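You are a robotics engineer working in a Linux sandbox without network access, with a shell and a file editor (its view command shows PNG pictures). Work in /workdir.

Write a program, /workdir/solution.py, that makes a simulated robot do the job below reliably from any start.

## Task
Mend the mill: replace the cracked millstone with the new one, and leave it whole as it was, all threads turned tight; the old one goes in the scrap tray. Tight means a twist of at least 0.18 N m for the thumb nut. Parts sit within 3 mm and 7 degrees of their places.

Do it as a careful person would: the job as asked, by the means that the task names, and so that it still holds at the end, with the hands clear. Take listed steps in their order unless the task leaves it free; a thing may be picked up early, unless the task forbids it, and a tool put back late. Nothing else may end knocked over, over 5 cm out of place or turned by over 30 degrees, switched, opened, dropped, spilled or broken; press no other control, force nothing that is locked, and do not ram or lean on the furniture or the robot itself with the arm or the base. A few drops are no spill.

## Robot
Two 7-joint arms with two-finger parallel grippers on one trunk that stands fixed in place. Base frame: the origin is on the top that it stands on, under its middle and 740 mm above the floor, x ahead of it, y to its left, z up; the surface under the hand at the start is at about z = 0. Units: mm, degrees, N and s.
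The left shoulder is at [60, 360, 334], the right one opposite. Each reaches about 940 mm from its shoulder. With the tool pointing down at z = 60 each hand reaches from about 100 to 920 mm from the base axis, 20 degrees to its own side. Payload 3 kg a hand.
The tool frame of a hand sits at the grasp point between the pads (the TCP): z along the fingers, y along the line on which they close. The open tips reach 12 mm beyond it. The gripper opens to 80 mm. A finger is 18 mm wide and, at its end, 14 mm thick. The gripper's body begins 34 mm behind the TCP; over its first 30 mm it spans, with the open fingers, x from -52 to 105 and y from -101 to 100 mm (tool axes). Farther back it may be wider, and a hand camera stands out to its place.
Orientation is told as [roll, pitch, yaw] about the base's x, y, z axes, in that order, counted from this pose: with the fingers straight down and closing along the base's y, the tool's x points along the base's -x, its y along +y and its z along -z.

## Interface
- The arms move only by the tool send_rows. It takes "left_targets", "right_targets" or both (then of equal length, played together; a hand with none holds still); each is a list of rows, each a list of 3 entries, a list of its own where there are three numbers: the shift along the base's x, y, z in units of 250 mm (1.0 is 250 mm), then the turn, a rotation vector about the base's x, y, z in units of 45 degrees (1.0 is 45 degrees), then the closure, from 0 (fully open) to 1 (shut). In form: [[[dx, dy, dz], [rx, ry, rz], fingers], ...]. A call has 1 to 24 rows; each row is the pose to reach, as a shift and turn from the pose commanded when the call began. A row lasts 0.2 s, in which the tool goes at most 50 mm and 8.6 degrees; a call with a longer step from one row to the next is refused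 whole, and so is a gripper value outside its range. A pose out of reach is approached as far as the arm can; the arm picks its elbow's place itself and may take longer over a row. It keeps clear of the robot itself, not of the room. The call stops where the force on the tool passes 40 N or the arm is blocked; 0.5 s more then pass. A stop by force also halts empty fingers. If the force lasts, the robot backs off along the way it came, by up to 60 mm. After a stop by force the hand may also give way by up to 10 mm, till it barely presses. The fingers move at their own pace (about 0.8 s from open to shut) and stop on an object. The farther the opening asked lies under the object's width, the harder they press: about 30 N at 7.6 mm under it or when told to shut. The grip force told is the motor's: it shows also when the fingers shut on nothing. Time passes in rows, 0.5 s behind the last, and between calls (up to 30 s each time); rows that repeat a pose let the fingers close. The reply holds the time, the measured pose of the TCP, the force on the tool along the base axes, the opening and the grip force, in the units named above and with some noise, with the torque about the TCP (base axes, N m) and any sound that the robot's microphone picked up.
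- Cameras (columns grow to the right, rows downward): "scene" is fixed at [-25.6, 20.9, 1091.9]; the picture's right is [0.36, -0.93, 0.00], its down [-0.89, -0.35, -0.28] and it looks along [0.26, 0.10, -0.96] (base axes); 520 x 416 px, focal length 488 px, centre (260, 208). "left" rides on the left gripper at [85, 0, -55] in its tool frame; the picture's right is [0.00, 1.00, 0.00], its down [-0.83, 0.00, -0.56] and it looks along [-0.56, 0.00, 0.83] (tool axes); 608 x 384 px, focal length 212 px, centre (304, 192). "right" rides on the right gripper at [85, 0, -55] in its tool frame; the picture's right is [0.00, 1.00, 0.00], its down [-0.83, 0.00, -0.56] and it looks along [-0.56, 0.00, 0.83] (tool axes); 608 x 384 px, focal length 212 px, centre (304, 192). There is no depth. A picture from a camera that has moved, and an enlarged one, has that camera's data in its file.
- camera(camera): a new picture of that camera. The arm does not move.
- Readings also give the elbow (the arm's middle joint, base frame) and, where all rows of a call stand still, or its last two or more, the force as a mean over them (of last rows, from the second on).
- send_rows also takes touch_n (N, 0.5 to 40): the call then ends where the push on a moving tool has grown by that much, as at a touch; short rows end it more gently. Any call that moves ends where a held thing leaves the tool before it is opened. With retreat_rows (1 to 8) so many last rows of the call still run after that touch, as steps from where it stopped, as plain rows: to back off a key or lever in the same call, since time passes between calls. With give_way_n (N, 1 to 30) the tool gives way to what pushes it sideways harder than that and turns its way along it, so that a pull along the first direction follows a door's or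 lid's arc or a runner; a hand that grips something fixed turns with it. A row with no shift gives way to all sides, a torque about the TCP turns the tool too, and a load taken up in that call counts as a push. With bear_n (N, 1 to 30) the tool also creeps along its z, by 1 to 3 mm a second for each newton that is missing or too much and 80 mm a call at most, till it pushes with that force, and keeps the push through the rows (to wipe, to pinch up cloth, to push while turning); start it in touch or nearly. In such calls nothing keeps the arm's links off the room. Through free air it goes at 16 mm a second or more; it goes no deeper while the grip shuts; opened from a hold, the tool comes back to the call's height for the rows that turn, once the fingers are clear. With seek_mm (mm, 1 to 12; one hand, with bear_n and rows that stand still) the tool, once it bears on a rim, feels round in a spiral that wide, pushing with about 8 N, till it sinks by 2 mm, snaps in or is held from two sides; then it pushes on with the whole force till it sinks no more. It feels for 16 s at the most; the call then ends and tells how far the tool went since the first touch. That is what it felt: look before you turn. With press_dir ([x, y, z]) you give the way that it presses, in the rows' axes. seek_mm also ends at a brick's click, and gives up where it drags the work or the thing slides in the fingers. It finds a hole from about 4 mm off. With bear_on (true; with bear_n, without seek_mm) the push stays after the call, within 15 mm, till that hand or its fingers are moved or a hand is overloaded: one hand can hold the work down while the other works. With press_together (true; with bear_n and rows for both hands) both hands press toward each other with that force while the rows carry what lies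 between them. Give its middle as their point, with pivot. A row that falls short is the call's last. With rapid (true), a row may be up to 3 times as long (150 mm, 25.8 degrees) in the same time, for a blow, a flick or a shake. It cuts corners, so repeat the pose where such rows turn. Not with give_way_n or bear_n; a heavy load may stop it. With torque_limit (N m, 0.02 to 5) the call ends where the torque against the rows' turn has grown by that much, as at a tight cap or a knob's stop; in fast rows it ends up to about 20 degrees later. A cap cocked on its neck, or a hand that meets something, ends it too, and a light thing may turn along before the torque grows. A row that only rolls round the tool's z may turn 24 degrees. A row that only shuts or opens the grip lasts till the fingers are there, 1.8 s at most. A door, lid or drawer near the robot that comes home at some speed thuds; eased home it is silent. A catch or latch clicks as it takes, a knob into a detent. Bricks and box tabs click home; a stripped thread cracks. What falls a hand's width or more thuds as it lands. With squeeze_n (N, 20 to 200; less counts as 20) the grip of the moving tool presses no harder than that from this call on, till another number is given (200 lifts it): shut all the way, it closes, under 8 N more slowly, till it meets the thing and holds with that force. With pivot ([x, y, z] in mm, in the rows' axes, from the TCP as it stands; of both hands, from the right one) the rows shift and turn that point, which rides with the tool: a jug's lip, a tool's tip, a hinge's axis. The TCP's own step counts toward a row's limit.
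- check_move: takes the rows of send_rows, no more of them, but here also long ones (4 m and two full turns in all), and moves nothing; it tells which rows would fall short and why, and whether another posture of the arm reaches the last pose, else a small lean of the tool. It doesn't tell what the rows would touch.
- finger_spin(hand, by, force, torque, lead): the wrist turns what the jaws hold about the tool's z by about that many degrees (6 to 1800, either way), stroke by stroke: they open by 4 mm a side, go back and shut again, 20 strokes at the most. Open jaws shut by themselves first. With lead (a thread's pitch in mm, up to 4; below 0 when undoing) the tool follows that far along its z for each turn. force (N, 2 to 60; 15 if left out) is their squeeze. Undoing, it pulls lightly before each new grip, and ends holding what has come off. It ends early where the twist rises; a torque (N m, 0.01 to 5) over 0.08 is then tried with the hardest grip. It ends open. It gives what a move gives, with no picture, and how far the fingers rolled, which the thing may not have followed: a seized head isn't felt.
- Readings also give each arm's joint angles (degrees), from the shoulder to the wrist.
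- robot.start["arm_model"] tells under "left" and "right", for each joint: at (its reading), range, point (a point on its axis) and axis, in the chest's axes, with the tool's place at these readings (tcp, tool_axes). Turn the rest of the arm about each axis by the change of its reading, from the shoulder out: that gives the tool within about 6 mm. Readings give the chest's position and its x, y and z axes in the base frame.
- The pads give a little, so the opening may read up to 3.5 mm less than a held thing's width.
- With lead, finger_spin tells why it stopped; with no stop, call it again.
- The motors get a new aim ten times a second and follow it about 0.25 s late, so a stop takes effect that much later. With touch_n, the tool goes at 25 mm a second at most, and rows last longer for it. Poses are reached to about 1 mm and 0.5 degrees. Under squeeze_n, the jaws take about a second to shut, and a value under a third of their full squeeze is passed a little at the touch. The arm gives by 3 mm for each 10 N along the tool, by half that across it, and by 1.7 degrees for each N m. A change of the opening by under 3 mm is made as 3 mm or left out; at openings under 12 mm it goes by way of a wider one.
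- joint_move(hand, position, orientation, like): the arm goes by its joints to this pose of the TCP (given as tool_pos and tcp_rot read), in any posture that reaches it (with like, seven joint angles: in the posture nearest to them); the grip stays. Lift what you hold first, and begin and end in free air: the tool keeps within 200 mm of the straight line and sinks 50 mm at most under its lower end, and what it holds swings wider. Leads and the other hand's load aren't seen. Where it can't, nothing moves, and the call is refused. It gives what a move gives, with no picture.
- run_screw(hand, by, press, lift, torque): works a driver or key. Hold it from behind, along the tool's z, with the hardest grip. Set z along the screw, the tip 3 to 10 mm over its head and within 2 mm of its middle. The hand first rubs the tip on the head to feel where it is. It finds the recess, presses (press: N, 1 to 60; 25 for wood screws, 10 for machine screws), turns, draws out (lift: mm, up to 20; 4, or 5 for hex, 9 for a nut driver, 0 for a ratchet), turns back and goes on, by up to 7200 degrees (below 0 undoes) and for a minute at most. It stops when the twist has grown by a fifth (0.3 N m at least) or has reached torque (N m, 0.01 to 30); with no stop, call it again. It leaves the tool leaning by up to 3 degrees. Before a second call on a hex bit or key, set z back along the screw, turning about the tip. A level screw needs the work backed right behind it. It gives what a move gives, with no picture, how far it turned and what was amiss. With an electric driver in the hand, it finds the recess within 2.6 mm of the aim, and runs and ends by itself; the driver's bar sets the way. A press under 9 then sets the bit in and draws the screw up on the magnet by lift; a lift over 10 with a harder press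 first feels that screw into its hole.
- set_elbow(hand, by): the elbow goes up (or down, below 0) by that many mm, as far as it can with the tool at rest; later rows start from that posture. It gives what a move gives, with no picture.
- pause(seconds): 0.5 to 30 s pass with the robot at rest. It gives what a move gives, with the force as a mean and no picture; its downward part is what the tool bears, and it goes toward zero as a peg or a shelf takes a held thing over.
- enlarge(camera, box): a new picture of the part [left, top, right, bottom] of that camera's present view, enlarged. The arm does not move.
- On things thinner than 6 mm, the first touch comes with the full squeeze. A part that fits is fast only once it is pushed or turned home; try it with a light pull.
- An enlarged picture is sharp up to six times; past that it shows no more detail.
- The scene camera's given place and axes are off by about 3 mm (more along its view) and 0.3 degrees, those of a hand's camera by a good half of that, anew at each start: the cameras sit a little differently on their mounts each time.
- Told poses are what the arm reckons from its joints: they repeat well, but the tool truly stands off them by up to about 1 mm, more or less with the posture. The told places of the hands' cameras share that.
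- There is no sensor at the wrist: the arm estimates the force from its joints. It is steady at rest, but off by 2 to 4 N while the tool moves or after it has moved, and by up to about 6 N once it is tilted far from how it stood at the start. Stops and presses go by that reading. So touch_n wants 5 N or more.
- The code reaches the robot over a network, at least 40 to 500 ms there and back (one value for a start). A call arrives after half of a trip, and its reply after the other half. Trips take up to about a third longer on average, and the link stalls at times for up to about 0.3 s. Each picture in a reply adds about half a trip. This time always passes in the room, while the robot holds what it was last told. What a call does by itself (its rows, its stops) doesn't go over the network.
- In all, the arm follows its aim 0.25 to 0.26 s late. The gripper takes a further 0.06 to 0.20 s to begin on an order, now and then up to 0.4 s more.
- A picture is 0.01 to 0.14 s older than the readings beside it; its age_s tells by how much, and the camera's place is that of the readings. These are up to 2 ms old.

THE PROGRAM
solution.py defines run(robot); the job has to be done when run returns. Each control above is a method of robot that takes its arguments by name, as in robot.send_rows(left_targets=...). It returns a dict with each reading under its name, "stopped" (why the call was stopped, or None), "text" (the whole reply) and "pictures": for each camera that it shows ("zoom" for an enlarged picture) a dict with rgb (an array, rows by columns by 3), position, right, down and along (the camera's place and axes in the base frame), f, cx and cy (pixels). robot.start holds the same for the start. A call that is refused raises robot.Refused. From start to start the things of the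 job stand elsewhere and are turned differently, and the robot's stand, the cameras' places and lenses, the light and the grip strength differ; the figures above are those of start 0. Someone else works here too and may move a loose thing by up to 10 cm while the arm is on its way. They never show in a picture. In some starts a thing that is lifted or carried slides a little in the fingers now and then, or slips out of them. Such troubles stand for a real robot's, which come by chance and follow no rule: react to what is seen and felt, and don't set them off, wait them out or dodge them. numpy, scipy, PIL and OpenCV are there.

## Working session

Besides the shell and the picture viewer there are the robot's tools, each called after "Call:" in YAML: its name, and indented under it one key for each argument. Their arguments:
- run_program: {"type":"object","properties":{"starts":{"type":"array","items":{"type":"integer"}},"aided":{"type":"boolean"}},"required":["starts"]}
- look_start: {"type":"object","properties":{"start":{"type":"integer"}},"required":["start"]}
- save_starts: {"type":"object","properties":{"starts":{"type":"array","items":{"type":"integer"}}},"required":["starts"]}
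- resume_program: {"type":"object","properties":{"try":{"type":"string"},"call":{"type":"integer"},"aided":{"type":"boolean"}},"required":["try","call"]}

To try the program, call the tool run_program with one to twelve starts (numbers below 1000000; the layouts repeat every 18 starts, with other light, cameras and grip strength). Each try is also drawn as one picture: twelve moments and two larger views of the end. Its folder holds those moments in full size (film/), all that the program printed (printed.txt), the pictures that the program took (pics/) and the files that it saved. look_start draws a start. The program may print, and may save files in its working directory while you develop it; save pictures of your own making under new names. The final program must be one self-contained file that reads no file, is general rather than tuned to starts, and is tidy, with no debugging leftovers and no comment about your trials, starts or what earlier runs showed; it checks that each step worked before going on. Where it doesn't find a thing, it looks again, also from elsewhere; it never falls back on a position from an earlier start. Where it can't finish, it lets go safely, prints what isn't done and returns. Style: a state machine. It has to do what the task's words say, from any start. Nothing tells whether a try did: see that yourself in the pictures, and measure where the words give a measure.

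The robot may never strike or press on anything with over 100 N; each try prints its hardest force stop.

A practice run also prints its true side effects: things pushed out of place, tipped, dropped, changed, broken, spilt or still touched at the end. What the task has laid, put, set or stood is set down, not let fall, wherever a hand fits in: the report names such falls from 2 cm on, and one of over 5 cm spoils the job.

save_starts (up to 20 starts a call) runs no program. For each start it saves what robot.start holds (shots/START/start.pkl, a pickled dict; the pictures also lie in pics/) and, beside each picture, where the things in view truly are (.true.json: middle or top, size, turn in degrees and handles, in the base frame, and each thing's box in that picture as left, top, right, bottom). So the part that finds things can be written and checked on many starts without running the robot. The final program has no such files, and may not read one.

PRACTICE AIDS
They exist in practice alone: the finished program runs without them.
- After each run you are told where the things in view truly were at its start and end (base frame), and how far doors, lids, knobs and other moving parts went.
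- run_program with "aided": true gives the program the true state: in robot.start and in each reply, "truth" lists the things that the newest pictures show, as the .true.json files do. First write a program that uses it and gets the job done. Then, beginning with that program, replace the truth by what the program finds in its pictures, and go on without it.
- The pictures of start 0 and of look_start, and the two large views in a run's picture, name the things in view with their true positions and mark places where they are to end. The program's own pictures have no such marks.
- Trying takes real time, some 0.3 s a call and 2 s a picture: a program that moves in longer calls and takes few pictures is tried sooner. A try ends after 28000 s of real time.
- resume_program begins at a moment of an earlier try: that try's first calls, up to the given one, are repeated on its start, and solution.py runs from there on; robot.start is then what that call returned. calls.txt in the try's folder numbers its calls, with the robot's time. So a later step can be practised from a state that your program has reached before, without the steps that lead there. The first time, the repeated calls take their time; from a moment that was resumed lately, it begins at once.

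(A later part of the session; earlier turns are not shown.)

```bash
cd /workdir && cat src/10_arm.py src/20_room.py
```

```text
# ---------------------------------------------------------------- The arm

class Arm:
    """One arm: its readings, its kinematics and its straight moves."""

    DOWN = np.diag([-1., 1., -1.])

    def __init__(self, robot, hand):
        self.robot, self.hand = robot, hand
        self.side = 1 if hand == 'right' else -1
        model, chest = robot.start['arm_model'][hand], np.array(robot.start['chest position'])
        self.rest, self.limits = np.array(model['at']), np.array(model['range'])
        self.pivots, self.axes = np.array(model['point']) + chest, np.array(model['axis'])
        self.axes /= length(self.axes)[:, None]
        self.rest_tcp = np.array(model['tcp']) + chest
        self.rest_axes = Rotation.from_matrix(np.array(model['tool_axes']).T).as_matrix()
        self.shoulder = self.pivots[0]
        self.opening = 80.
        self.held = self.grip = None
        self.read(robot.start)

    def read(self, reply, aim=None):
        """Take in a reply; the aim is kept as the commanded pose where the arm reached it."""
        self.stopped = reply['stopped'] or ''
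        self.width = reply[self.hand + '_width']
        position = np.array(reply[self.hand + '_tool_pos'])
        self.turned = Rotation.from_euler('xyz', reply[self.hand + '_tcp_rot'], degrees=True).as_matrix()
        wound = self.azimuth(position) - self.side * reply[self.hand + '_joint angles'][6]
        yaw = wound + wrap(bearing(self.turned[:, 1]) - 90 - wound)
        self.pose = at(position, position[2], yaw, np.degrees(np.arctan2(-self.turned[2, 0], self.turned[2, 2])))
        self.arrived = aim is not None and not self.stopped and self.near(aim)
        self.aim, self.aim_turned = (aim, rotation(aim)) if self.arrived else (self.pose, self.turned)

    def near(self, pose):
        miss = self.pose - pose
        return length(miss[:3]) < 3.5 and length(miss[3:]) < 2.5

    def holds(self):
        return bool(self.held) and self.width > self.grip.width - 4.5 and 'left the tool' not in self.stopped

    def azimuth(self, point):
        return bearing(point[..., :2] - self.shoulder[:2])

    def unwound(self, pose):
        """The pose with its yaw counted within the wrist's range, or None."""
        middle = self.azimuth(pose) + self.side * 45
        off = wrap(pose[3] - middle)
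        return at(pose, pose[2], middle + off, pose[4]) if abs(off) < 170 else None

    def rows(self, poses):
        rows, last = [], np.zeros(3)
        for pose in poses:
            turn = Rotation.from_matrix(rotation(pose) @ self.aim_turned.T).as_rotvec(degrees=True)
            if turn @ last < -90 ** 2 / 2:
                turn *= 1 - 360 / length(turn)
            rows.append([((pose[:3] - self.aim[:3]) / 250).tolist(), (turn / 45).tolist(), 1 - self.opening / 80])
            last = turn
        return {self.hand + '_targets': rows}

    def send(self, poses, **options):
        self.read(self.robot.send_rows(**self.rows(poses), **options), poses[-1])
        if self.held and not self.holds():
            raise Trouble(f'the {self.held} slipped out of the fingers')
        return self.arrived

    def move(self, *waypoints, step=45, turn=8, **options):
        """Go through the waypoints; False where a stop came first or the arm fell short."""
        poses = between(self.aim, waypoints, step, turn)
        return all(self.send(part, **options) for part in np.array_split(poses, (len(poses) + 23) // 24))

    def go(self, *waypoints, **options):
        """Go through free air, and take out what a touch has left between aim and pose."""
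        self.move(*waypoints, **options)
        if not self.stopped and 1.2 < length((self.pose - waypoints[-1])[:3]) < 12:
            self.aim, self.aim_turned = self.pose, self.turned
            self.move(waypoints[-1])
        if not (self.arrived and self.near(waypoints[-1])):
            raise Trouble(f'the {self.hand} hand did not get through: {self.stopped or "it fell short"}')

    def feel(self, *waypoints, force=7):
        """Creep through the waypoints; True where the hand touched something."""
        return not self.move(*waypoints, step=4, turn=4, touch_n=force)

    def jaws(self, opening):
        self.opening = float(np.clip(opening, 0, 80))
        self.send([self.aim])

    def release(self):
        self.held = self.grip = None
        self.jaws(self.width + 14)

    def can_follow(self, waypoints):
        try:
            reply = self.robot.check_move(**self.rows(between(self.aim, waypoints, 400, 45)))
        except self.robot.Refused:
            return False
        return not any('fall short' in key for key in reply)

    def forward(self, joints):
        """TCP, tool axes and the joints' points and axes, for many postures at once."""
        turned, shift = np.tile(np.eye(3), (len(joints), 1, 1)), np.zeros((len(joints), 3))
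        points, axes = [], []
        for pivot, axis, angle in zip(self.pivots, self.axes, np.radians(joints - self.rest).T):
            points.append(turned @ pivot + shift)
            axes.append(turned @ axis)
            k, angle = np.cross(np.eye(3), axis), angle[:, None, None]
            turned = turned @ (np.eye(3) + np.sin(angle) * k + (1 - np.cos(angle)) * k @ k)
            shift = points[-1] - turned @ pivot
        return turned @ self.rest_tcp + shift, turned @ self.rest_axes, np.stack(points, 1), np.stack(axes, 1)

    def postures(self, poses):
        """For each pose: how many degrees the joints have to spare, and points along the forearm."""
        azimuth = self.azimuth(poses)
        joints = np.tile([0., 15, 10, 120, 0, 70, 0], (len(poses), 1))
        joints[:, 0], joints[:, 6] = self.side * azimuth - 10, self.side * (azimuth - poses[:, 3])
        low, high = self.limits.T
        for k in range(45):
            tcp, tool, points, axes = self.forward(joints)
            twist = Rotation.from_matrix(rotation(poses) @ self.DOWN @ tool.swapaxes(1, 2)).as_rotvec()
            miss = np.concatenate([(poses[:, :3] - tcp) / 300, twist], 1)[..., None]
            jacobian = np.concatenate([np.cross(axes, tcp[:, None] - points) / 300, axes], 2).swapaxes(1, 2)
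            inverse = jacobian.swapaxes(1, 2) @ np.linalg.inv(jacobian @ jacobian.swapaxes(1, 2) + 2e-3 * np.eye(6))
            centring = -0.3 * (k < 35) * ((2 * joints - low - high) / (high - low))[..., None] ** 5
            change = (inverse @ (miss - jacobian @ centring) + centring)[..., 0]
            change /= np.maximum(1, np.abs(change).max(1, keepdims=True) / 0.4)
            joints = np.clip(joints + np.degrees(change), low + 1, high - 1)
        spare = np.minimum(np.minimum(joints - low, high - joints).min(1), joints[:, 3] - 28)
        spare[length(miss[..., 0]) > 0.005] = -1
        along = np.linspace(0, 0.5, 3)[:, None]
        return spare, points[:, None, 5] * (1 - along) + points[:, None, 3] * along


def finger_spheres(opening):
    """Spheres (x, y, z, radius) that cover fingers and palm, in the frame of the hand's pose."""
    fingers = [(0, side * (opening / 2 + out), z, radius) for side in (-1, 1)
               for out, z, radius in ((8, -5, 10), (8, 3, 10), (11, 13, 11), (15, 24, 13), (19, 36, 14))]
    return np.array(fingers + [(0, y, 52, 19) for y in np.linspace(-85, 85, 11)])


def hand_spheres(opening):
    """The same for the whole hand, with its camera and the wrist."""
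    body = [(0, y, 82, 28) for y in np.linspace(-76, 76, 6)]
    rest = [(37, 0, 61, 22), (-93, 0, 66, 25), (-55, 0, 82, 16), (0, 0, 135, 48), (0, 0, 180, 50), (0, 0, 225, 50)]
    return np.vstack([finger_spheres(opening), body, rest])


def load_spheres(name, grip):
    """Points on a held part, as spheres without a radius."""
    return np.pad(place(SHAPES[name].hull, grip.part_pose(np.zeros(6))), ((0, 0), (0, 1)))


# ---------------------------------------------------------------- What stands where

# poses: from a pose in free air to the pose of the work; spheres: the hand and its load.
Option = namedtuple('Option', 'cost poses spheres grip')


class Room:
    """The poses of the things, and how much room a hand has among them."""

    ARM_BASE = Shape(40, drum(DULL, 88, 0, 400))
    POLE = Shape(40, drum(BLACK, 62, 0, 70, x=-10), drum(BLACK, 45, 0, 1100, x=-10))

    def __init__(self, arms):
        self.fixtures = [(self.ARM_BASE, at(arm.shoulder)) for arm in arms] + [(self.POLE, np.zeros(6))]
        self.table, self.poses = None, {}
        self.crank_turn = 0.

    def inside(self, points):
        """How far the points lie within the table's outline, beyond which there may be a wall."""
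        if self.table is None:
            return np.full(points.shape[:-1], 1e3)
        return np.min(TABLE_HALF - np.abs(local(points, self.table)[..., :2]), -1)

    def seat(self, name, turn=0.):
        """The pose of a part on the mill, with crank and runner turned as they were found there."""
        mill = self.poses[MILL]
        return at(mill, PARTS[name].seat, heading(mill) + self.crank_turn * (name in (CRANK, RUNNER)) + turn)

    def threaded(self, pose):
        return MILL in self.poses and apart(pose, self.poses[MILL]) < 12 and 55 < pose[2] < SPINDLE_TOP and abs(pose[4]) < 45

    def stack(self):
        """The parts that the spindle runs through, from the bottom up."""
        names = [name for name, pose in self.poses.items() if name in PARTS and self.threaded(pose)]
        return sorted(names, key=lambda name: self.poses[name][2])

    def seated(self, name):
        pose, seat = self.poses[name], self.seat(name)
        askew = name in (CRANK, RUNNER) and abs(wrap(heading(pose) - heading(seat), PARTS[name].period)) > 5
        return apart(pose, seat) < 4 and -5 < pose[2] - seat[2] < 5 + THREAD * (name == NUT) and upright(pose) and not askew

    def built(self):
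        """How many parts of the mended mill are in their places."""
        return len(list(itertools.takewhile(lambda names: names[0] == names[1] and self.seated(names[0]), zip(self.stack(), ORDER))))

    def strays(self):
        """The parts that lie on the mill without being threaded on it."""
        return [name for name, pose in self.poses.items() if name in PARTS and name not in self.stack()
                and apart(pose, self.poses[MILL]) < 110 and place([SHAPES[name].middle], pose)[0, 2] > 45]

    def scrapped(self):
        if OLD not in self.poses or TRAY not in self.poses:
            return False
        middle = local(place([SHAPES[OLD].middle], self.poses[OLD])[0], self.poses[TRAY])
        return np.all(np.abs(middle) < (38, 25, 17))

    def move_mill(self, pose):
        for name in self.stack():
            self.poses[name] = self.poses[name] + at(pose - self.poses[MILL])
        self.poses[MILL] = pose

    def distance(self, points, skip=(), reach=90):
        """From each point to the nearest thing; exact where that is within reach."""
        things = [(PAN if name == MILL and SPINDLE in skip else SHAPES[name], pose)
                  for name, pose in self.poses.items() if name not in skip]
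        nearest = np.full(points.shape[:-1], 1e3)
        for shape, pose in things + self.fixtures:
            gap = length(points - place([shape.middle], pose)[0]) - shape.radius
            close = gap < reach
            if close.any():
                gap[close] = shape.distance(local(points[close], pose))
            nearest = np.minimum(nearest, gap)
        return nearest

    def overlaps(self, name, pose):
        """Whether a part at this pose would be sunk in something else."""
        return np.mean(self.distance(place(SHAPES[name].bulk[::5], pose), [name, SPINDLE], 0) < -2) > 0.04

    def relief(self):
        """A function that tells how high the low things reach at any points of the table."""
        heights, cell = np.zeros((600, 600)), 4

        def index(points):
            return tuple(np.moveaxis(np.clip(points[..., :2] / cell + 300.5, 0, 599).astype(int), -1, 0))

        for name, pose in self.poses.items():
            if name != LEAFLET:
                points = place(SHAPES[name].bulk, pose)
                np.maximum.at(heights, index(points), points[:, 2])
        return lambda points: heights[index(points)]

    def clearance(self, poses, spheres, skip=()):
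        """For each pose, the gap between the spheres and all else; fingers and load may near the table."""
        points, radii = place(spheres[:, :3], poses), spheres[:, 3]
        over_table = np.where((spheres[:, 2] > 30) & (radii > 0), points[..., 2], 1e3)
        return (np.min([self.distance(points, skip), self.inside(points), over_table], 0) - radii).min(-1)

    def ease(self, arm, poses, skip=()):
        """For each pose, the lesser of the degrees that the joints and the mm that the forearm have to spare."""
        spare, forearm = arm.postures(poses)
        return np.minimum(spare, np.minimum(self.distance(forearm, skip), self.inside(forearm) + 10).min(1) - 62)

    def rank(self, arm, options, skip=(), least=2):
        """The options that are clear and within the arm's reach, the best first."""
        clear = []
        for option in options:
            first = arm.unwound(option.poses[0])
            if first is not None:
                poses = np.array(option.poses) + first - option.poses[0]
                free = self.clearance(between(poses[0], poses, 25, 15), option.spheres, skip).min()
                if free > least:
                    cost = option.cost + 3 * max(0, 22 - free) + 0.05 * abs(first[3] - arm.aim[3])
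                    clear.append(option._replace(cost=cost, poses=poses))
        clear = sorted(clear, key=lambda option: option.cost)[:300]
        if not clear:
            return []
        ease = self.ease(arm, np.array([option.poses[k] for option in clear for k in (0, -1)]), skip).reshape(-1, 2).min(1)
        costs = [option.cost for option in clear] + 2.5 * np.maximum(0, 25 - ease) + 10 * np.maximum(0, 7 - ease)
        return [clear[k]._replace(cost=costs[k]) for k in np.argsort(costs) if ease[k] > least - 2]

    def routes(self, arm, goal):
        """Clear ways from where the hand is to the goal: the lowest straight one, then some detours."""
        spheres = hand_spheres(max(arm.opening, arm.width))
        if arm.held:
            spheres = np.vstack([spheres, load_spheres(arm.held, arm.grip)])
        start = arm.aim
        needed = min(22, self.clearance(np.array([start, goal]), spheres).min() - 2)
        roomy = [self.poses[MILL]] if MILL in self.poses else []
        for via in [None] + roomy + [shifted(at(arm.shoulder, yaw=50 * arm.side), 420)]:
            for height in (0, 100, 130, 160, 200, 240, 290, 340, 400):
                way = [at(pose, max(pose[2], height), *pose[3:]) for pose in (start, goal)] + [goal]
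                if via is not None:
                    way.insert(1, at(via, *(way[0] + way[1])[2:] / 2))
                if self.clearance(between(start, way, 15, 6), spheres).min() >= needed:
                    yield way
                    break
```

```bash
cd /workdir && cat src/25_sight.py
```

```text
# ---------------------------------------------------------------- Sight

# What a camera can see of a thing, in the thing's own frame: points on its edges with the
# way that these run, and points on its faces with their colours.
Marks = namedtuple('Marks', 'points runs faces colours')
Found = namedtuple('Found', 'pose score')


def around(guess):
    return lambda offset: shifted(guess, *offset.T)


def rays(points, eye):
    """Points along the lines of sight from each point to the eye."""
    far = length(eye - points)[:, None]
    return points[:, None] + (eye - points)[:, None] * np.minimum(np.geomspace(1, 300, 45) / far, 0.8)[..., None]


class View:
    """A picture from a hand's camera, with the maps that shapes are matched against."""

    def __init__(self, picture, arm, mount):
        self.told = np.array(picture['position']), np.array([picture[axis] for axis in ('right', 'down', 'along')])
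        self.f, self.centre = picture['f'], np.array([picture['cx'], picture['cy']]) - 0.5
        self.turned = arm.turned
        self.load = arm.held and (arm.held, arm.grip.part_pose(arm.pose))
        self.remount(mount)
        red, green, blue = np.moveaxis(np.log(picture['rgb'].astype(np.float32) + 8), -1, 0)
        self.tone = np.dstack([(red + green + blue) / 3, red - green, green - blue])
        self.likeness = self.sort_colours()
        self.open = self.beside_fingers(arm)
        self.contrasts = {}

    def remount(self, mount):
        """Correct the camera's place by a shift and a turn, given in the frame of the hand's pose."""
        self.position = self.told[0] + self.turned @ mount[:3]
        self.axes = Rotation.from_rotvec(self.turned @ mount[3:], degrees=True).apply(self.told[1])

    def sort_colours(self):
        """How much each pixel is like each colour, going by how it differs from wood as bright as it."""
        light, warm, yellow = np.moveaxis(cv2.GaussianBlur(self.tone, (0, 0), 0.8), -1, 0)
        redder = warm - 0.33 * yellow - 0.06
        yellower = yellow + 0.5 * (np.maximum(light, 4.2) - 4.85) - 0.42
        wood = ramp(np.abs(yellower), 0.22, 0.12) * ramp(np.abs(redder), 0.1, 0.06)
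        green, pale = ramp(redder, -0.08, -0.2), ramp(yellower, -0.06, -0.2)
        return np.array([wood, green, ramp(yellower, 0.06, 0.25), pale * (1 - green) * ramp(redder, 0.03, -0.02),
                         pale * (1 - green) * ramp(light, 4.6, 4.1), pale * ramp(redder, -0.03, 0.02),
                         ramp(redder, 0.06, 0.15), 1 - wood])

    def beside_fingers(self, arm):
        """The mask of the pixels that the hand leaves free."""
        mask = np.zeros(self.tone.shape[:2], np.uint8)
        mask[3:-3, 3:-3] = 1
        around = rotation(at((0, 0), 0, *grid(range(0, 360, 30), range(15, 180, 30)).T))[..., 2]
        for *centre, radius in finger_spheres(arm.width):
            ball = self.project(place(centre + radius * around, arm.pose))
            cv2.fillConvexPoly(mask, cv2.convexHull(ball.astype(np.int32)), 0)
        return mask

    def project(self, points):
        seen = (points - self.position) @ self.axes.T
        return self.centre + self.f * seen[..., :2] / np.maximum(seen[..., 2:], 1)

    def scale(self, point):
        """Pixels to the mm at a point."""
        return self.f / max(20, (point - self.position) @ self.axes[2])

    def index(self, pixels):
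        column, row = np.moveaxis(np.clip(pixels + 0.5, 0, np.array(self.open.shape[::-1]) - 1).astype(int), -1, 0)
        return row, column

    def shows(self, points):
        return self.open[self.index(self.project(points))] > 0

    def busy(self, points):
        """Whether the picture shows something other than wood close to the points."""
        wood = ndimage.minimum_filter(self.likeness[0], 2 * int(20 * self.f / self.position[2]) + 1)
        return self.shows(points) & (wood[self.index(self.project(points))] < 0.4)

    def project_edges(self, marks, poses):
        """Where the edges lie in the picture, and their normals there."""
        pixels = self.project(place(marks.points, poses))
        run = self.project(place(marks.points + 0.1 * marks.runs, poses)) - pixels
        return pixels, run[..., ::-1] * (1, -1) / (length(run)[..., None] + 1e-9)

    def contrast(self, blur, pixels, normals):
        """The squared colour contrast across and along edges with these normals."""
        blur = 1.3 ** np.clip(round(np.log(blur) / np.log(1.3)), 0, 10)
        if blur not in self.contrasts:
            image = cv2.GaussianBlur(self.tone * np.float32([1, 2, 1.5]), (0, 0), blur) * np.float32(2.5 * blur)
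            gy, gx = np.gradient(image, axis=(0, 1))
            self.contrasts[blur] = np.dstack([(gx * gx).sum(-1), (gx * gy).sum(-1), (gy * gy).sum(-1)])
        xx, xy, yy = np.moveaxis(cv2.remap(self.contrasts[blur], pixels.astype(np.float32), None, cv2.INTER_LINEAR), -1, 0)
        nx, ny = np.moveaxis(normals, -1, 0)
        across = xx * nx * nx + 2 * xy * nx * ny + yy * ny * ny
        return across, xx + yy - across

    def evidence(self, marks, poses, tolerance):
        """For each pose: how many edge and face marks the picture bears out, and how many it shows."""
        pixels, normals = self.project_edges(marks, poses)
        across, along = self.contrast(tolerance * self.scale(poses[:, :3].mean(0)), pixels, normals)
        edges, spots = self.open[self.index(pixels)], self.index(self.project(place(marks.faces, poses)))
        faces = self.open[spots]
        return np.array([(edges * (across - along) / (across + along + 0.04)).sum(1), edges.sum(1),
                         (faces * self.likeness[(marks.colours - WOOD, *spots)]).sum(1), faces.sum(1)])


def rate(sightings, poses, tolerance):
    """How well the pictures agree with each pose: near 0 for chance, up to 1."""
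    scores = []
    for some in np.array_split(poses, len(poses) // 2000 + 1):
        edges, edge_count, faces, face_count = sum(view.evidence(marks, some, tolerance) for view, marks in sightings)
        doubt = 15 + 0.05 * sum(len(marks.points) for _, marks in sightings)
        scores.append(edges / (edge_count + doubt) * (0.5 + 0.5 * faces / (face_count + 2)))
    return np.concatenate(scores)


def snap(sightings, unpack, start, slack, reaches):
    """Draw the edges of a shape onto those of the pictures.

    unpack turns the figures that are sought into a pose; slack is how far each of them is
    likely to be from 0; reaches are the mm within which edges are sought, round by round.
    """
    figures, steps = np.array(start, float), np.linspace(-1, 1, 31)
    for reach in reaches:
        pose, matches = unpack(figures), []
        for view, marks in sightings:
            pixels, normals = view.project_edges(marks, pose)
            scale = view.scale(place(marks.points, pose).mean(0))
            trials = pixels[:, None] + max(reach * scale, 2) * steps[:, None] * normals[:, None]
            across, along = view.contrast(reach * scale / 5, trials, normals[:, None])
            strength = np.sqrt(np.maximum(across - along, 0))
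            best = np.arange(len(pixels)), np.argmax(strength * (1 - 0.5 * steps ** 2), 1)
            weights = strength[best] / (strength[best] + 0.25) * (np.abs(steps[best[1]]) < 1) / max(0.2 * reach * scale, 0.4)
            matches.append((view, marks.points, trials[best], normals * weights[:, None]))

        def misses(trial):
            pose = unpack(trial)
            gaps = np.concatenate([np.sum((view.project(place(points, pose)) - targets) * normals, 1)
                                   for view, points, targets, normals in matches])
            return np.append(np.sign(gaps) * np.sqrt(np.log1p(gaps ** 2)), 2 * trial / slack)

        figures = optimize.least_squares(misses, figures, max_nfev=8, x_scale=slack).x
    return figures


class Matcher:
    """Fits the shapes of the things to views."""

    def __init__(self, room):
        self.room = room

    def marks(self, name, pose, eye, shown):
        """The marks that the thing does not hide from the eye itself, and that pass the test shown."""
        shape = SHAPES[name]

        def visible(points, notes):
            lines = rays(place(points, pose), eye)
            keep = (shape.distance(local(lines, pose)).min(1) > -0.15) & shown(lines)
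            return points[keep], notes[keep]

        return Marks(*visible(*shape.edges(local(eye, pose))), *visible(shape.faces, shape.colours))

    def outline(self, name, pose):
        """The marks that a thing shows from above."""
        return self.marks(name, pose, pose[:3] + (0, 0, 2e3), lambda lines: True)

    def sightings(self, name, views, pose):
        """For each view that shows the thing, the marks that nothing else hides."""
        def shown(lines):
            clear = self.room.distance(lines, [name], 0)
            if view.load and view.load[0] != name:
                clear = np.minimum(clear, SHAPES[view.load[0]].distance(local(lines, view.load[1])) - 2)
            return (clear.min(1) > -0.5) & view.shows(lines[:, 0])

        found = []
        for view in views:
            marks = self.marks(name, pose, view.position, shown)
            if len(marks.points) > 8:
                found.append((view, marks))
        return found

    def doubted(self, name, view, found):
        """A find, marked down for the edges of known things that it ought to hide and that the view still shows."""
        shape, against = SHAPES[name], 0
        for other, pose in self.room.poses.items():
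            if other != name and apart(pose, found.pose) < SHAPES[other].radius + 150:
                for _, marks in self.sightings(other, [view], pose):
                    hidden = shape.distance(local(rays(place(marks.points, pose), view.position), found.pose)).min(1) < 1
                    if hidden.any():
                        marks = marks._replace(points=marks.points[hidden], runs=marks.runs[hidden])
                        against += max(0, view.evidence(marks, pose[None], 1)[0, 0]) * SHAPES[other].spacing / shape.spacing
        return found._replace(score=found.score - against / (15 + len(self.outline(name, found.pose).points)))

    def spin(self, name, views, pose, tolerance):
        """How far a thing that is mostly round is spun from the pose, going by its other edges."""
        marks, half = self.outline(name, pose), (PARTS[name].period if name in PARTS else 360) / 2
        keyed = np.abs(np.sum(marks.points * marks.runs, 1)) > 0.15 * length(marks.points[:, :2])
        keyed &= np.abs(marks.runs[:, 2]) < 0.1
        if not keyed.any():
            return 0
        marks, spins = marks._replace(points=marks.points[keyed], runs=marks.runs[keyed]), np.arange(-half, half, 3)
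        return spins[np.argmax(rate([(view, marks) for view in views], shifted(pose, spin=spins), tolerance))]

    def track(self, name, views, unpack, offsets, slack, step):
        """Choose among offsets, which unpack turns into poses, and draw the best onto the edges."""
        offset = np.zeros(6)
        for reaches in ((), (1.5 * step, step), (0.7 * step, 0.5 * step)):
            if reaches and slack[5] >= 45:
                offset[5] += self.spin(name, views, unpack(offset), 0.4 * reaches[0])
            sightings = self.sightings(name, views, unpack(offset))
            if not sightings:
                return Found(unpack(offset), 0)
            if reaches:
                offset = snap(sightings, unpack, offset, np.maximum(slack, 0.01), reaches)
            else:
                offset += offsets[np.argmax(rate(sightings, unpack(offsets), 0.6 * step))]
        return Found(unpack(offset), rate(sightings, unpack(offset)[None], 0.25 * step)[0])

    def settle(self, name, views, guess):
        """Track a thing that lies about where and how it is thought to."""
        step, tilted = SHAPES[name].spacing / 2 + 0.5, not upright(guess)
        shifts, rises, leans = step * np.arange(-5, 6), [0], np.arange(-1, 2) * 8 if tilted else [0]
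        turns = np.arange(-4, 5) * min(4, 500 / SHAPES[name].radius) if tilted or name not in ROUND else np.zeros(1)
        spin = 60 if name in SQUARED else 10 * tilted * (name == CRANK)
        slack = [20, 20, 3 * (tilted or guess[2] > 1), 20 * turns.any(), 6 * tilted, spin]
        if self.room.threaded(guess) and not tilted:
            step, shifts, rises = 1.5, (-1.5, 0, 1.5), np.arange(-9, 9.1, 1.5)
            slack = [1, 1, 6, slack[3], 2 * (name == CRANK), spin]
        pose, score = self.track(name, views, around(guess), grid(shifts, shifts, rises, turns, leans, [0]), slack, step)
        return Found(pose, score / 2 if name in PARTS and self.room.overlaps(name, pose) else score)

    def in_fingers(self, name, views, grip, hand):
        """Track a held part, which may have slid or swung between the pads."""
        def unpack(offset):
            return Grip(*np.add(grip, offset).T).part_pose(hand)

        shifts, leans = np.arange(-10, 10.1, 1.25), np.arange(-24, 25, 4)
        return self.track(name, views, unpack, grid(shifts, [0], shifts, [0], leans, [0]), [2, 0.5, 6, 3, 3, 0], 1.25)

    def sweep(self, name, views, groups, count=5):
        """Try groups of poses, each of one tilt and spin, and settle the likeliest; the best comes first."""
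        shape, scores, best = SHAPES[name], [], []
        groups = [poses for poses in groups if len(poses)]
        if not groups:
            return []
        for poses in groups:
            marks = Marks(*(part[::len(part) // 60 + 1] for part in self.outline(name, poses[0])))
            scores.append(rate([(view, marks) for view in views], poses, shape.spacing / 2 + 1))
        poses, scores = np.vstack(groups), np.concatenate(scores)
        for _ in range(count):
            pose = poses[np.argmax(scores)]
            scores[(apart(poses, pose) < shape.radius / 2) & (np.abs(wrap(poses - pose)[:, 3:]).max(1) < 45)] = -1
            best.append(self.settle(name, views, pose))
        return sorted(best, key=lambda found: -found.score)

    def spots(self, name, views, middle=None, reach=np.inf):
        """The places within reach of a middle where the views show something other than bare table."""
        step = SHAPES[name].spacing + 2
        spots = at(grid(np.arange(-300, 900, step), np.arange(-800, 800, step)), 15)[:, :3]
        spots = spots[(self.room.inside(spots) > 0) & (middle is None or apart(spots, middle) < reach)]
        return spots[np.any([view.busy(spots) for view in views], 0)]

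    def lying(self, name, spots, stances):
        """For each stance, the poses in which the thing may rest on the table or on other things at the spots."""
        shape, relief = SHAPES[name], self.room.relief()
        if name not in PARTS:
            spots = spots[self.room.distance(spots) > 8]
        for tilt, spin in stances:
            yaws = np.arange(0, 180 if name == TRAY else 360, np.clip(1000 / shape.radius, 5, 20))
            group = []
            for yaw in [0] if name in ROUND and tilt % 180 == 0 else yaws:
                poses = shape.resting(shape.centred(at((0, 0), 0, yaw, tilt, spin))) + at(spots)
                group.append(shape.laid_on(relief, poses) if name in PARTS else poses)
            yield np.vstack(group)

    def hanging(self, name):
        """Groups of poses in which a part may sit or hang on the spindle."""
        heights = np.arange(PARTS[name].seat - 1, SPINDLE_TOP - 2, 3)
        for tilt in (0,) if name in (NUT, RUNNER) else (0, 12, 22):
            yaws = range(0, 360, 6) if name == CRANK else range(0, 360, 30) if tilt else [0]
            yield at(self.room.poses[MILL]) + grid((-2, 0, 2), (-2, 0, 2), heights, yaws, [tilt], [0])

    def table(self, views):
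        """The pose of the table under the mill: that with the most edge that the pictures bear out."""
        marks, shifts = Marks(*(part[::4] for part in self.outline(TABLE, np.zeros(6)))), np.arange(-480, 481, 30)
        poses = [at(self.room.poses[MILL][:2] + grid(shifts, shifts), yaw=yaw) for yaw in range(0, 180, 4)]
        support = [sum(view.evidence(marks, some, 15)[0] for view in views) for some in poses]
        return self.settle(TABLE, views, np.vstack(poses)[np.argmax(support)])

    def calibrate(self, views):
        """Fit the mill's pose and the mount of the camera to close views from several sides."""
        mill, sightings = self.room.poses[MILL], []
        for name in [MILL] + [name for name in self.room.stack() if name != CRANK]:
            pose = self.room.poses[name]
            for view, marks in self.sightings(name, views, pose):
                points, ahead = (local(place(points, pose), mill) for points in (marks.points, marks.points + marks.runs))
                sightings.append((view, marks._replace(points=points, runs=ahead - points)))

        def unpack(figures):
            for view in views:
                view.remount(figures[3:])
            return mill + at(figures, yaw=figures[2])

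        figures = snap(sightings, unpack, np.zeros(9), np.array([10, 10, 10, 2, 2, 2, 0.2, 0.2, 0.2]), (4, 3, 2, 1.5, 1, 1))
        return unpack(figures), figures[3:]


class Eye:
    """The camera on one hand."""

    PLAUSIBLE, SURE, PLAIN = 0.15, 0.27, 0.42
    ASPECT = 608 / 384

    def __init__(self, robot, arm, matcher):
        self.robot, self.arm, self.matcher = robot, arm, matcher
        self.mount = np.zeros(6)
        self.whole = self.taken_at = None

    def picture(self):
        hand = self.arm.hand
        self.whole, self.taken_at = View(self.robot.camera(camera=hand)['pictures'][hand], self.arm, self.mount), self.arm.pose
        return self.whole

    def zoom(self, name, pose, margin=18):
        """An enlarged picture of a thing; the box is aimed by way of the last whole picture."""
        points = place(local(place(SHAPES[name].hull, pose), self.arm.pose), self.taken_at)
        size, pixels = np.array(self.whole.open.shape[::-1]), self.whole.project(points)
        low, high = np.clip([pixels.min(0), pixels.max(0)], 0, size)
        half = np.max((high - low) / 2 / (self.ASPECT, 1)) + margin * self.whole.scale(points.mean(0))
        half = np.clip(half, size[1] / 12, size[1] / 2) * np.array([self.ASPECT, 1])
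        middle = np.clip((low + high) / 2, half, size - half)
        box = [int(round(side)) for side in (*(middle - half), *(middle + half))]
        return View(self.robot.enlarge(camera=self.arm.hand, box=box)['pictures']['zoom'], self.arm, self.mount)

    def check(self, name, guess):
        """Look closely at a thing that is thought to lie about so."""
        return self.matcher.settle(name, [self.zoom(name, guess)], guess)

    def check_grip(self):
        """The grip as the camera shows it, or None where the part is not where it should be."""
        name, grip, hand = self.arm.held, self.arm.grip, self.arm.pose
        found = self.matcher.in_fingers(name, [self.zoom(name, grip.part_pose(hand), 10)], grip, hand)
        if found.score < self.SURE:
            return None
        seen = Grip.of(hand, found.pose, grip.width)
        return seen._replace(aside=0, spin=grip.spin if name == RUNNER else seen.spin)

    def hunt(self, name, views, middle=None, reach=np.inf):
        """Seek a thing in whole views: first upright, then fallen over, then leaning on the mill or the tray."""
        matcher, poses, best = self.matcher, self.matcher.room.poses, Found(middle, 0)
        spots = matcher.spots(name, views, middle, reach)
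        rounds = [itertools.chain(matcher.lying(name, spots, [(0, 0)]), matcher.hanging(name) if name in PARTS else ())]
        if name in PARTS:
            by_things = np.any([apart(spots, poses[thing]) < 115 for thing in (MILL, TRAY) if thing in poses], 0)
            rounds += [matcher.lying(name, spots, PARTS[name].fallen), matcher.lying(name, spots[by_things], PARTS[name].leaning)]
        for groups in rounds:
            likely = [found for found in matcher.sweep(name, views, groups)[:3] if found.score > self.PLAUSIBLE]
            for found in likely:
                best = max(best, self.check(name, found.pose), key=lambda found: found.score)
                if best.score > self.PLAIN:
                    return best
        return best

    def find(self, name, pose):
        """Where a thing that lay at this pose is at rest, by two pictures that agree; or None."""
        misses, enough = 0, self.PLAIN
        for _ in range(8):
            found = self.check(name, pose)
            if found.score < enough:
                found = max(found, self.hunt(name, [self.picture()], pose, 150), key=lambda found: found.score)
                enough = self.SURE
            if found.score < self.SURE:
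                misses += 1
                if misses == 2:
                    break
            elif agree(name, found.pose, pose):
                return found.pose
            else:
                pose = found.pose
        return None


def agree(name, one, other):
    """Whether two poses put a thing in the same place."""
    ends = [(0, 0, 0), (0, 0, 20), (82 * (name == CRANK), 0, 0)]
    turned = name in SQUARED and upright(one) and abs(wrap(heading(one) - heading(other), 90)) > 6
    return np.all(np.abs(place(ends, one) - place(ends, other)) < (2.5, 2.5, 6)) and not turned
```

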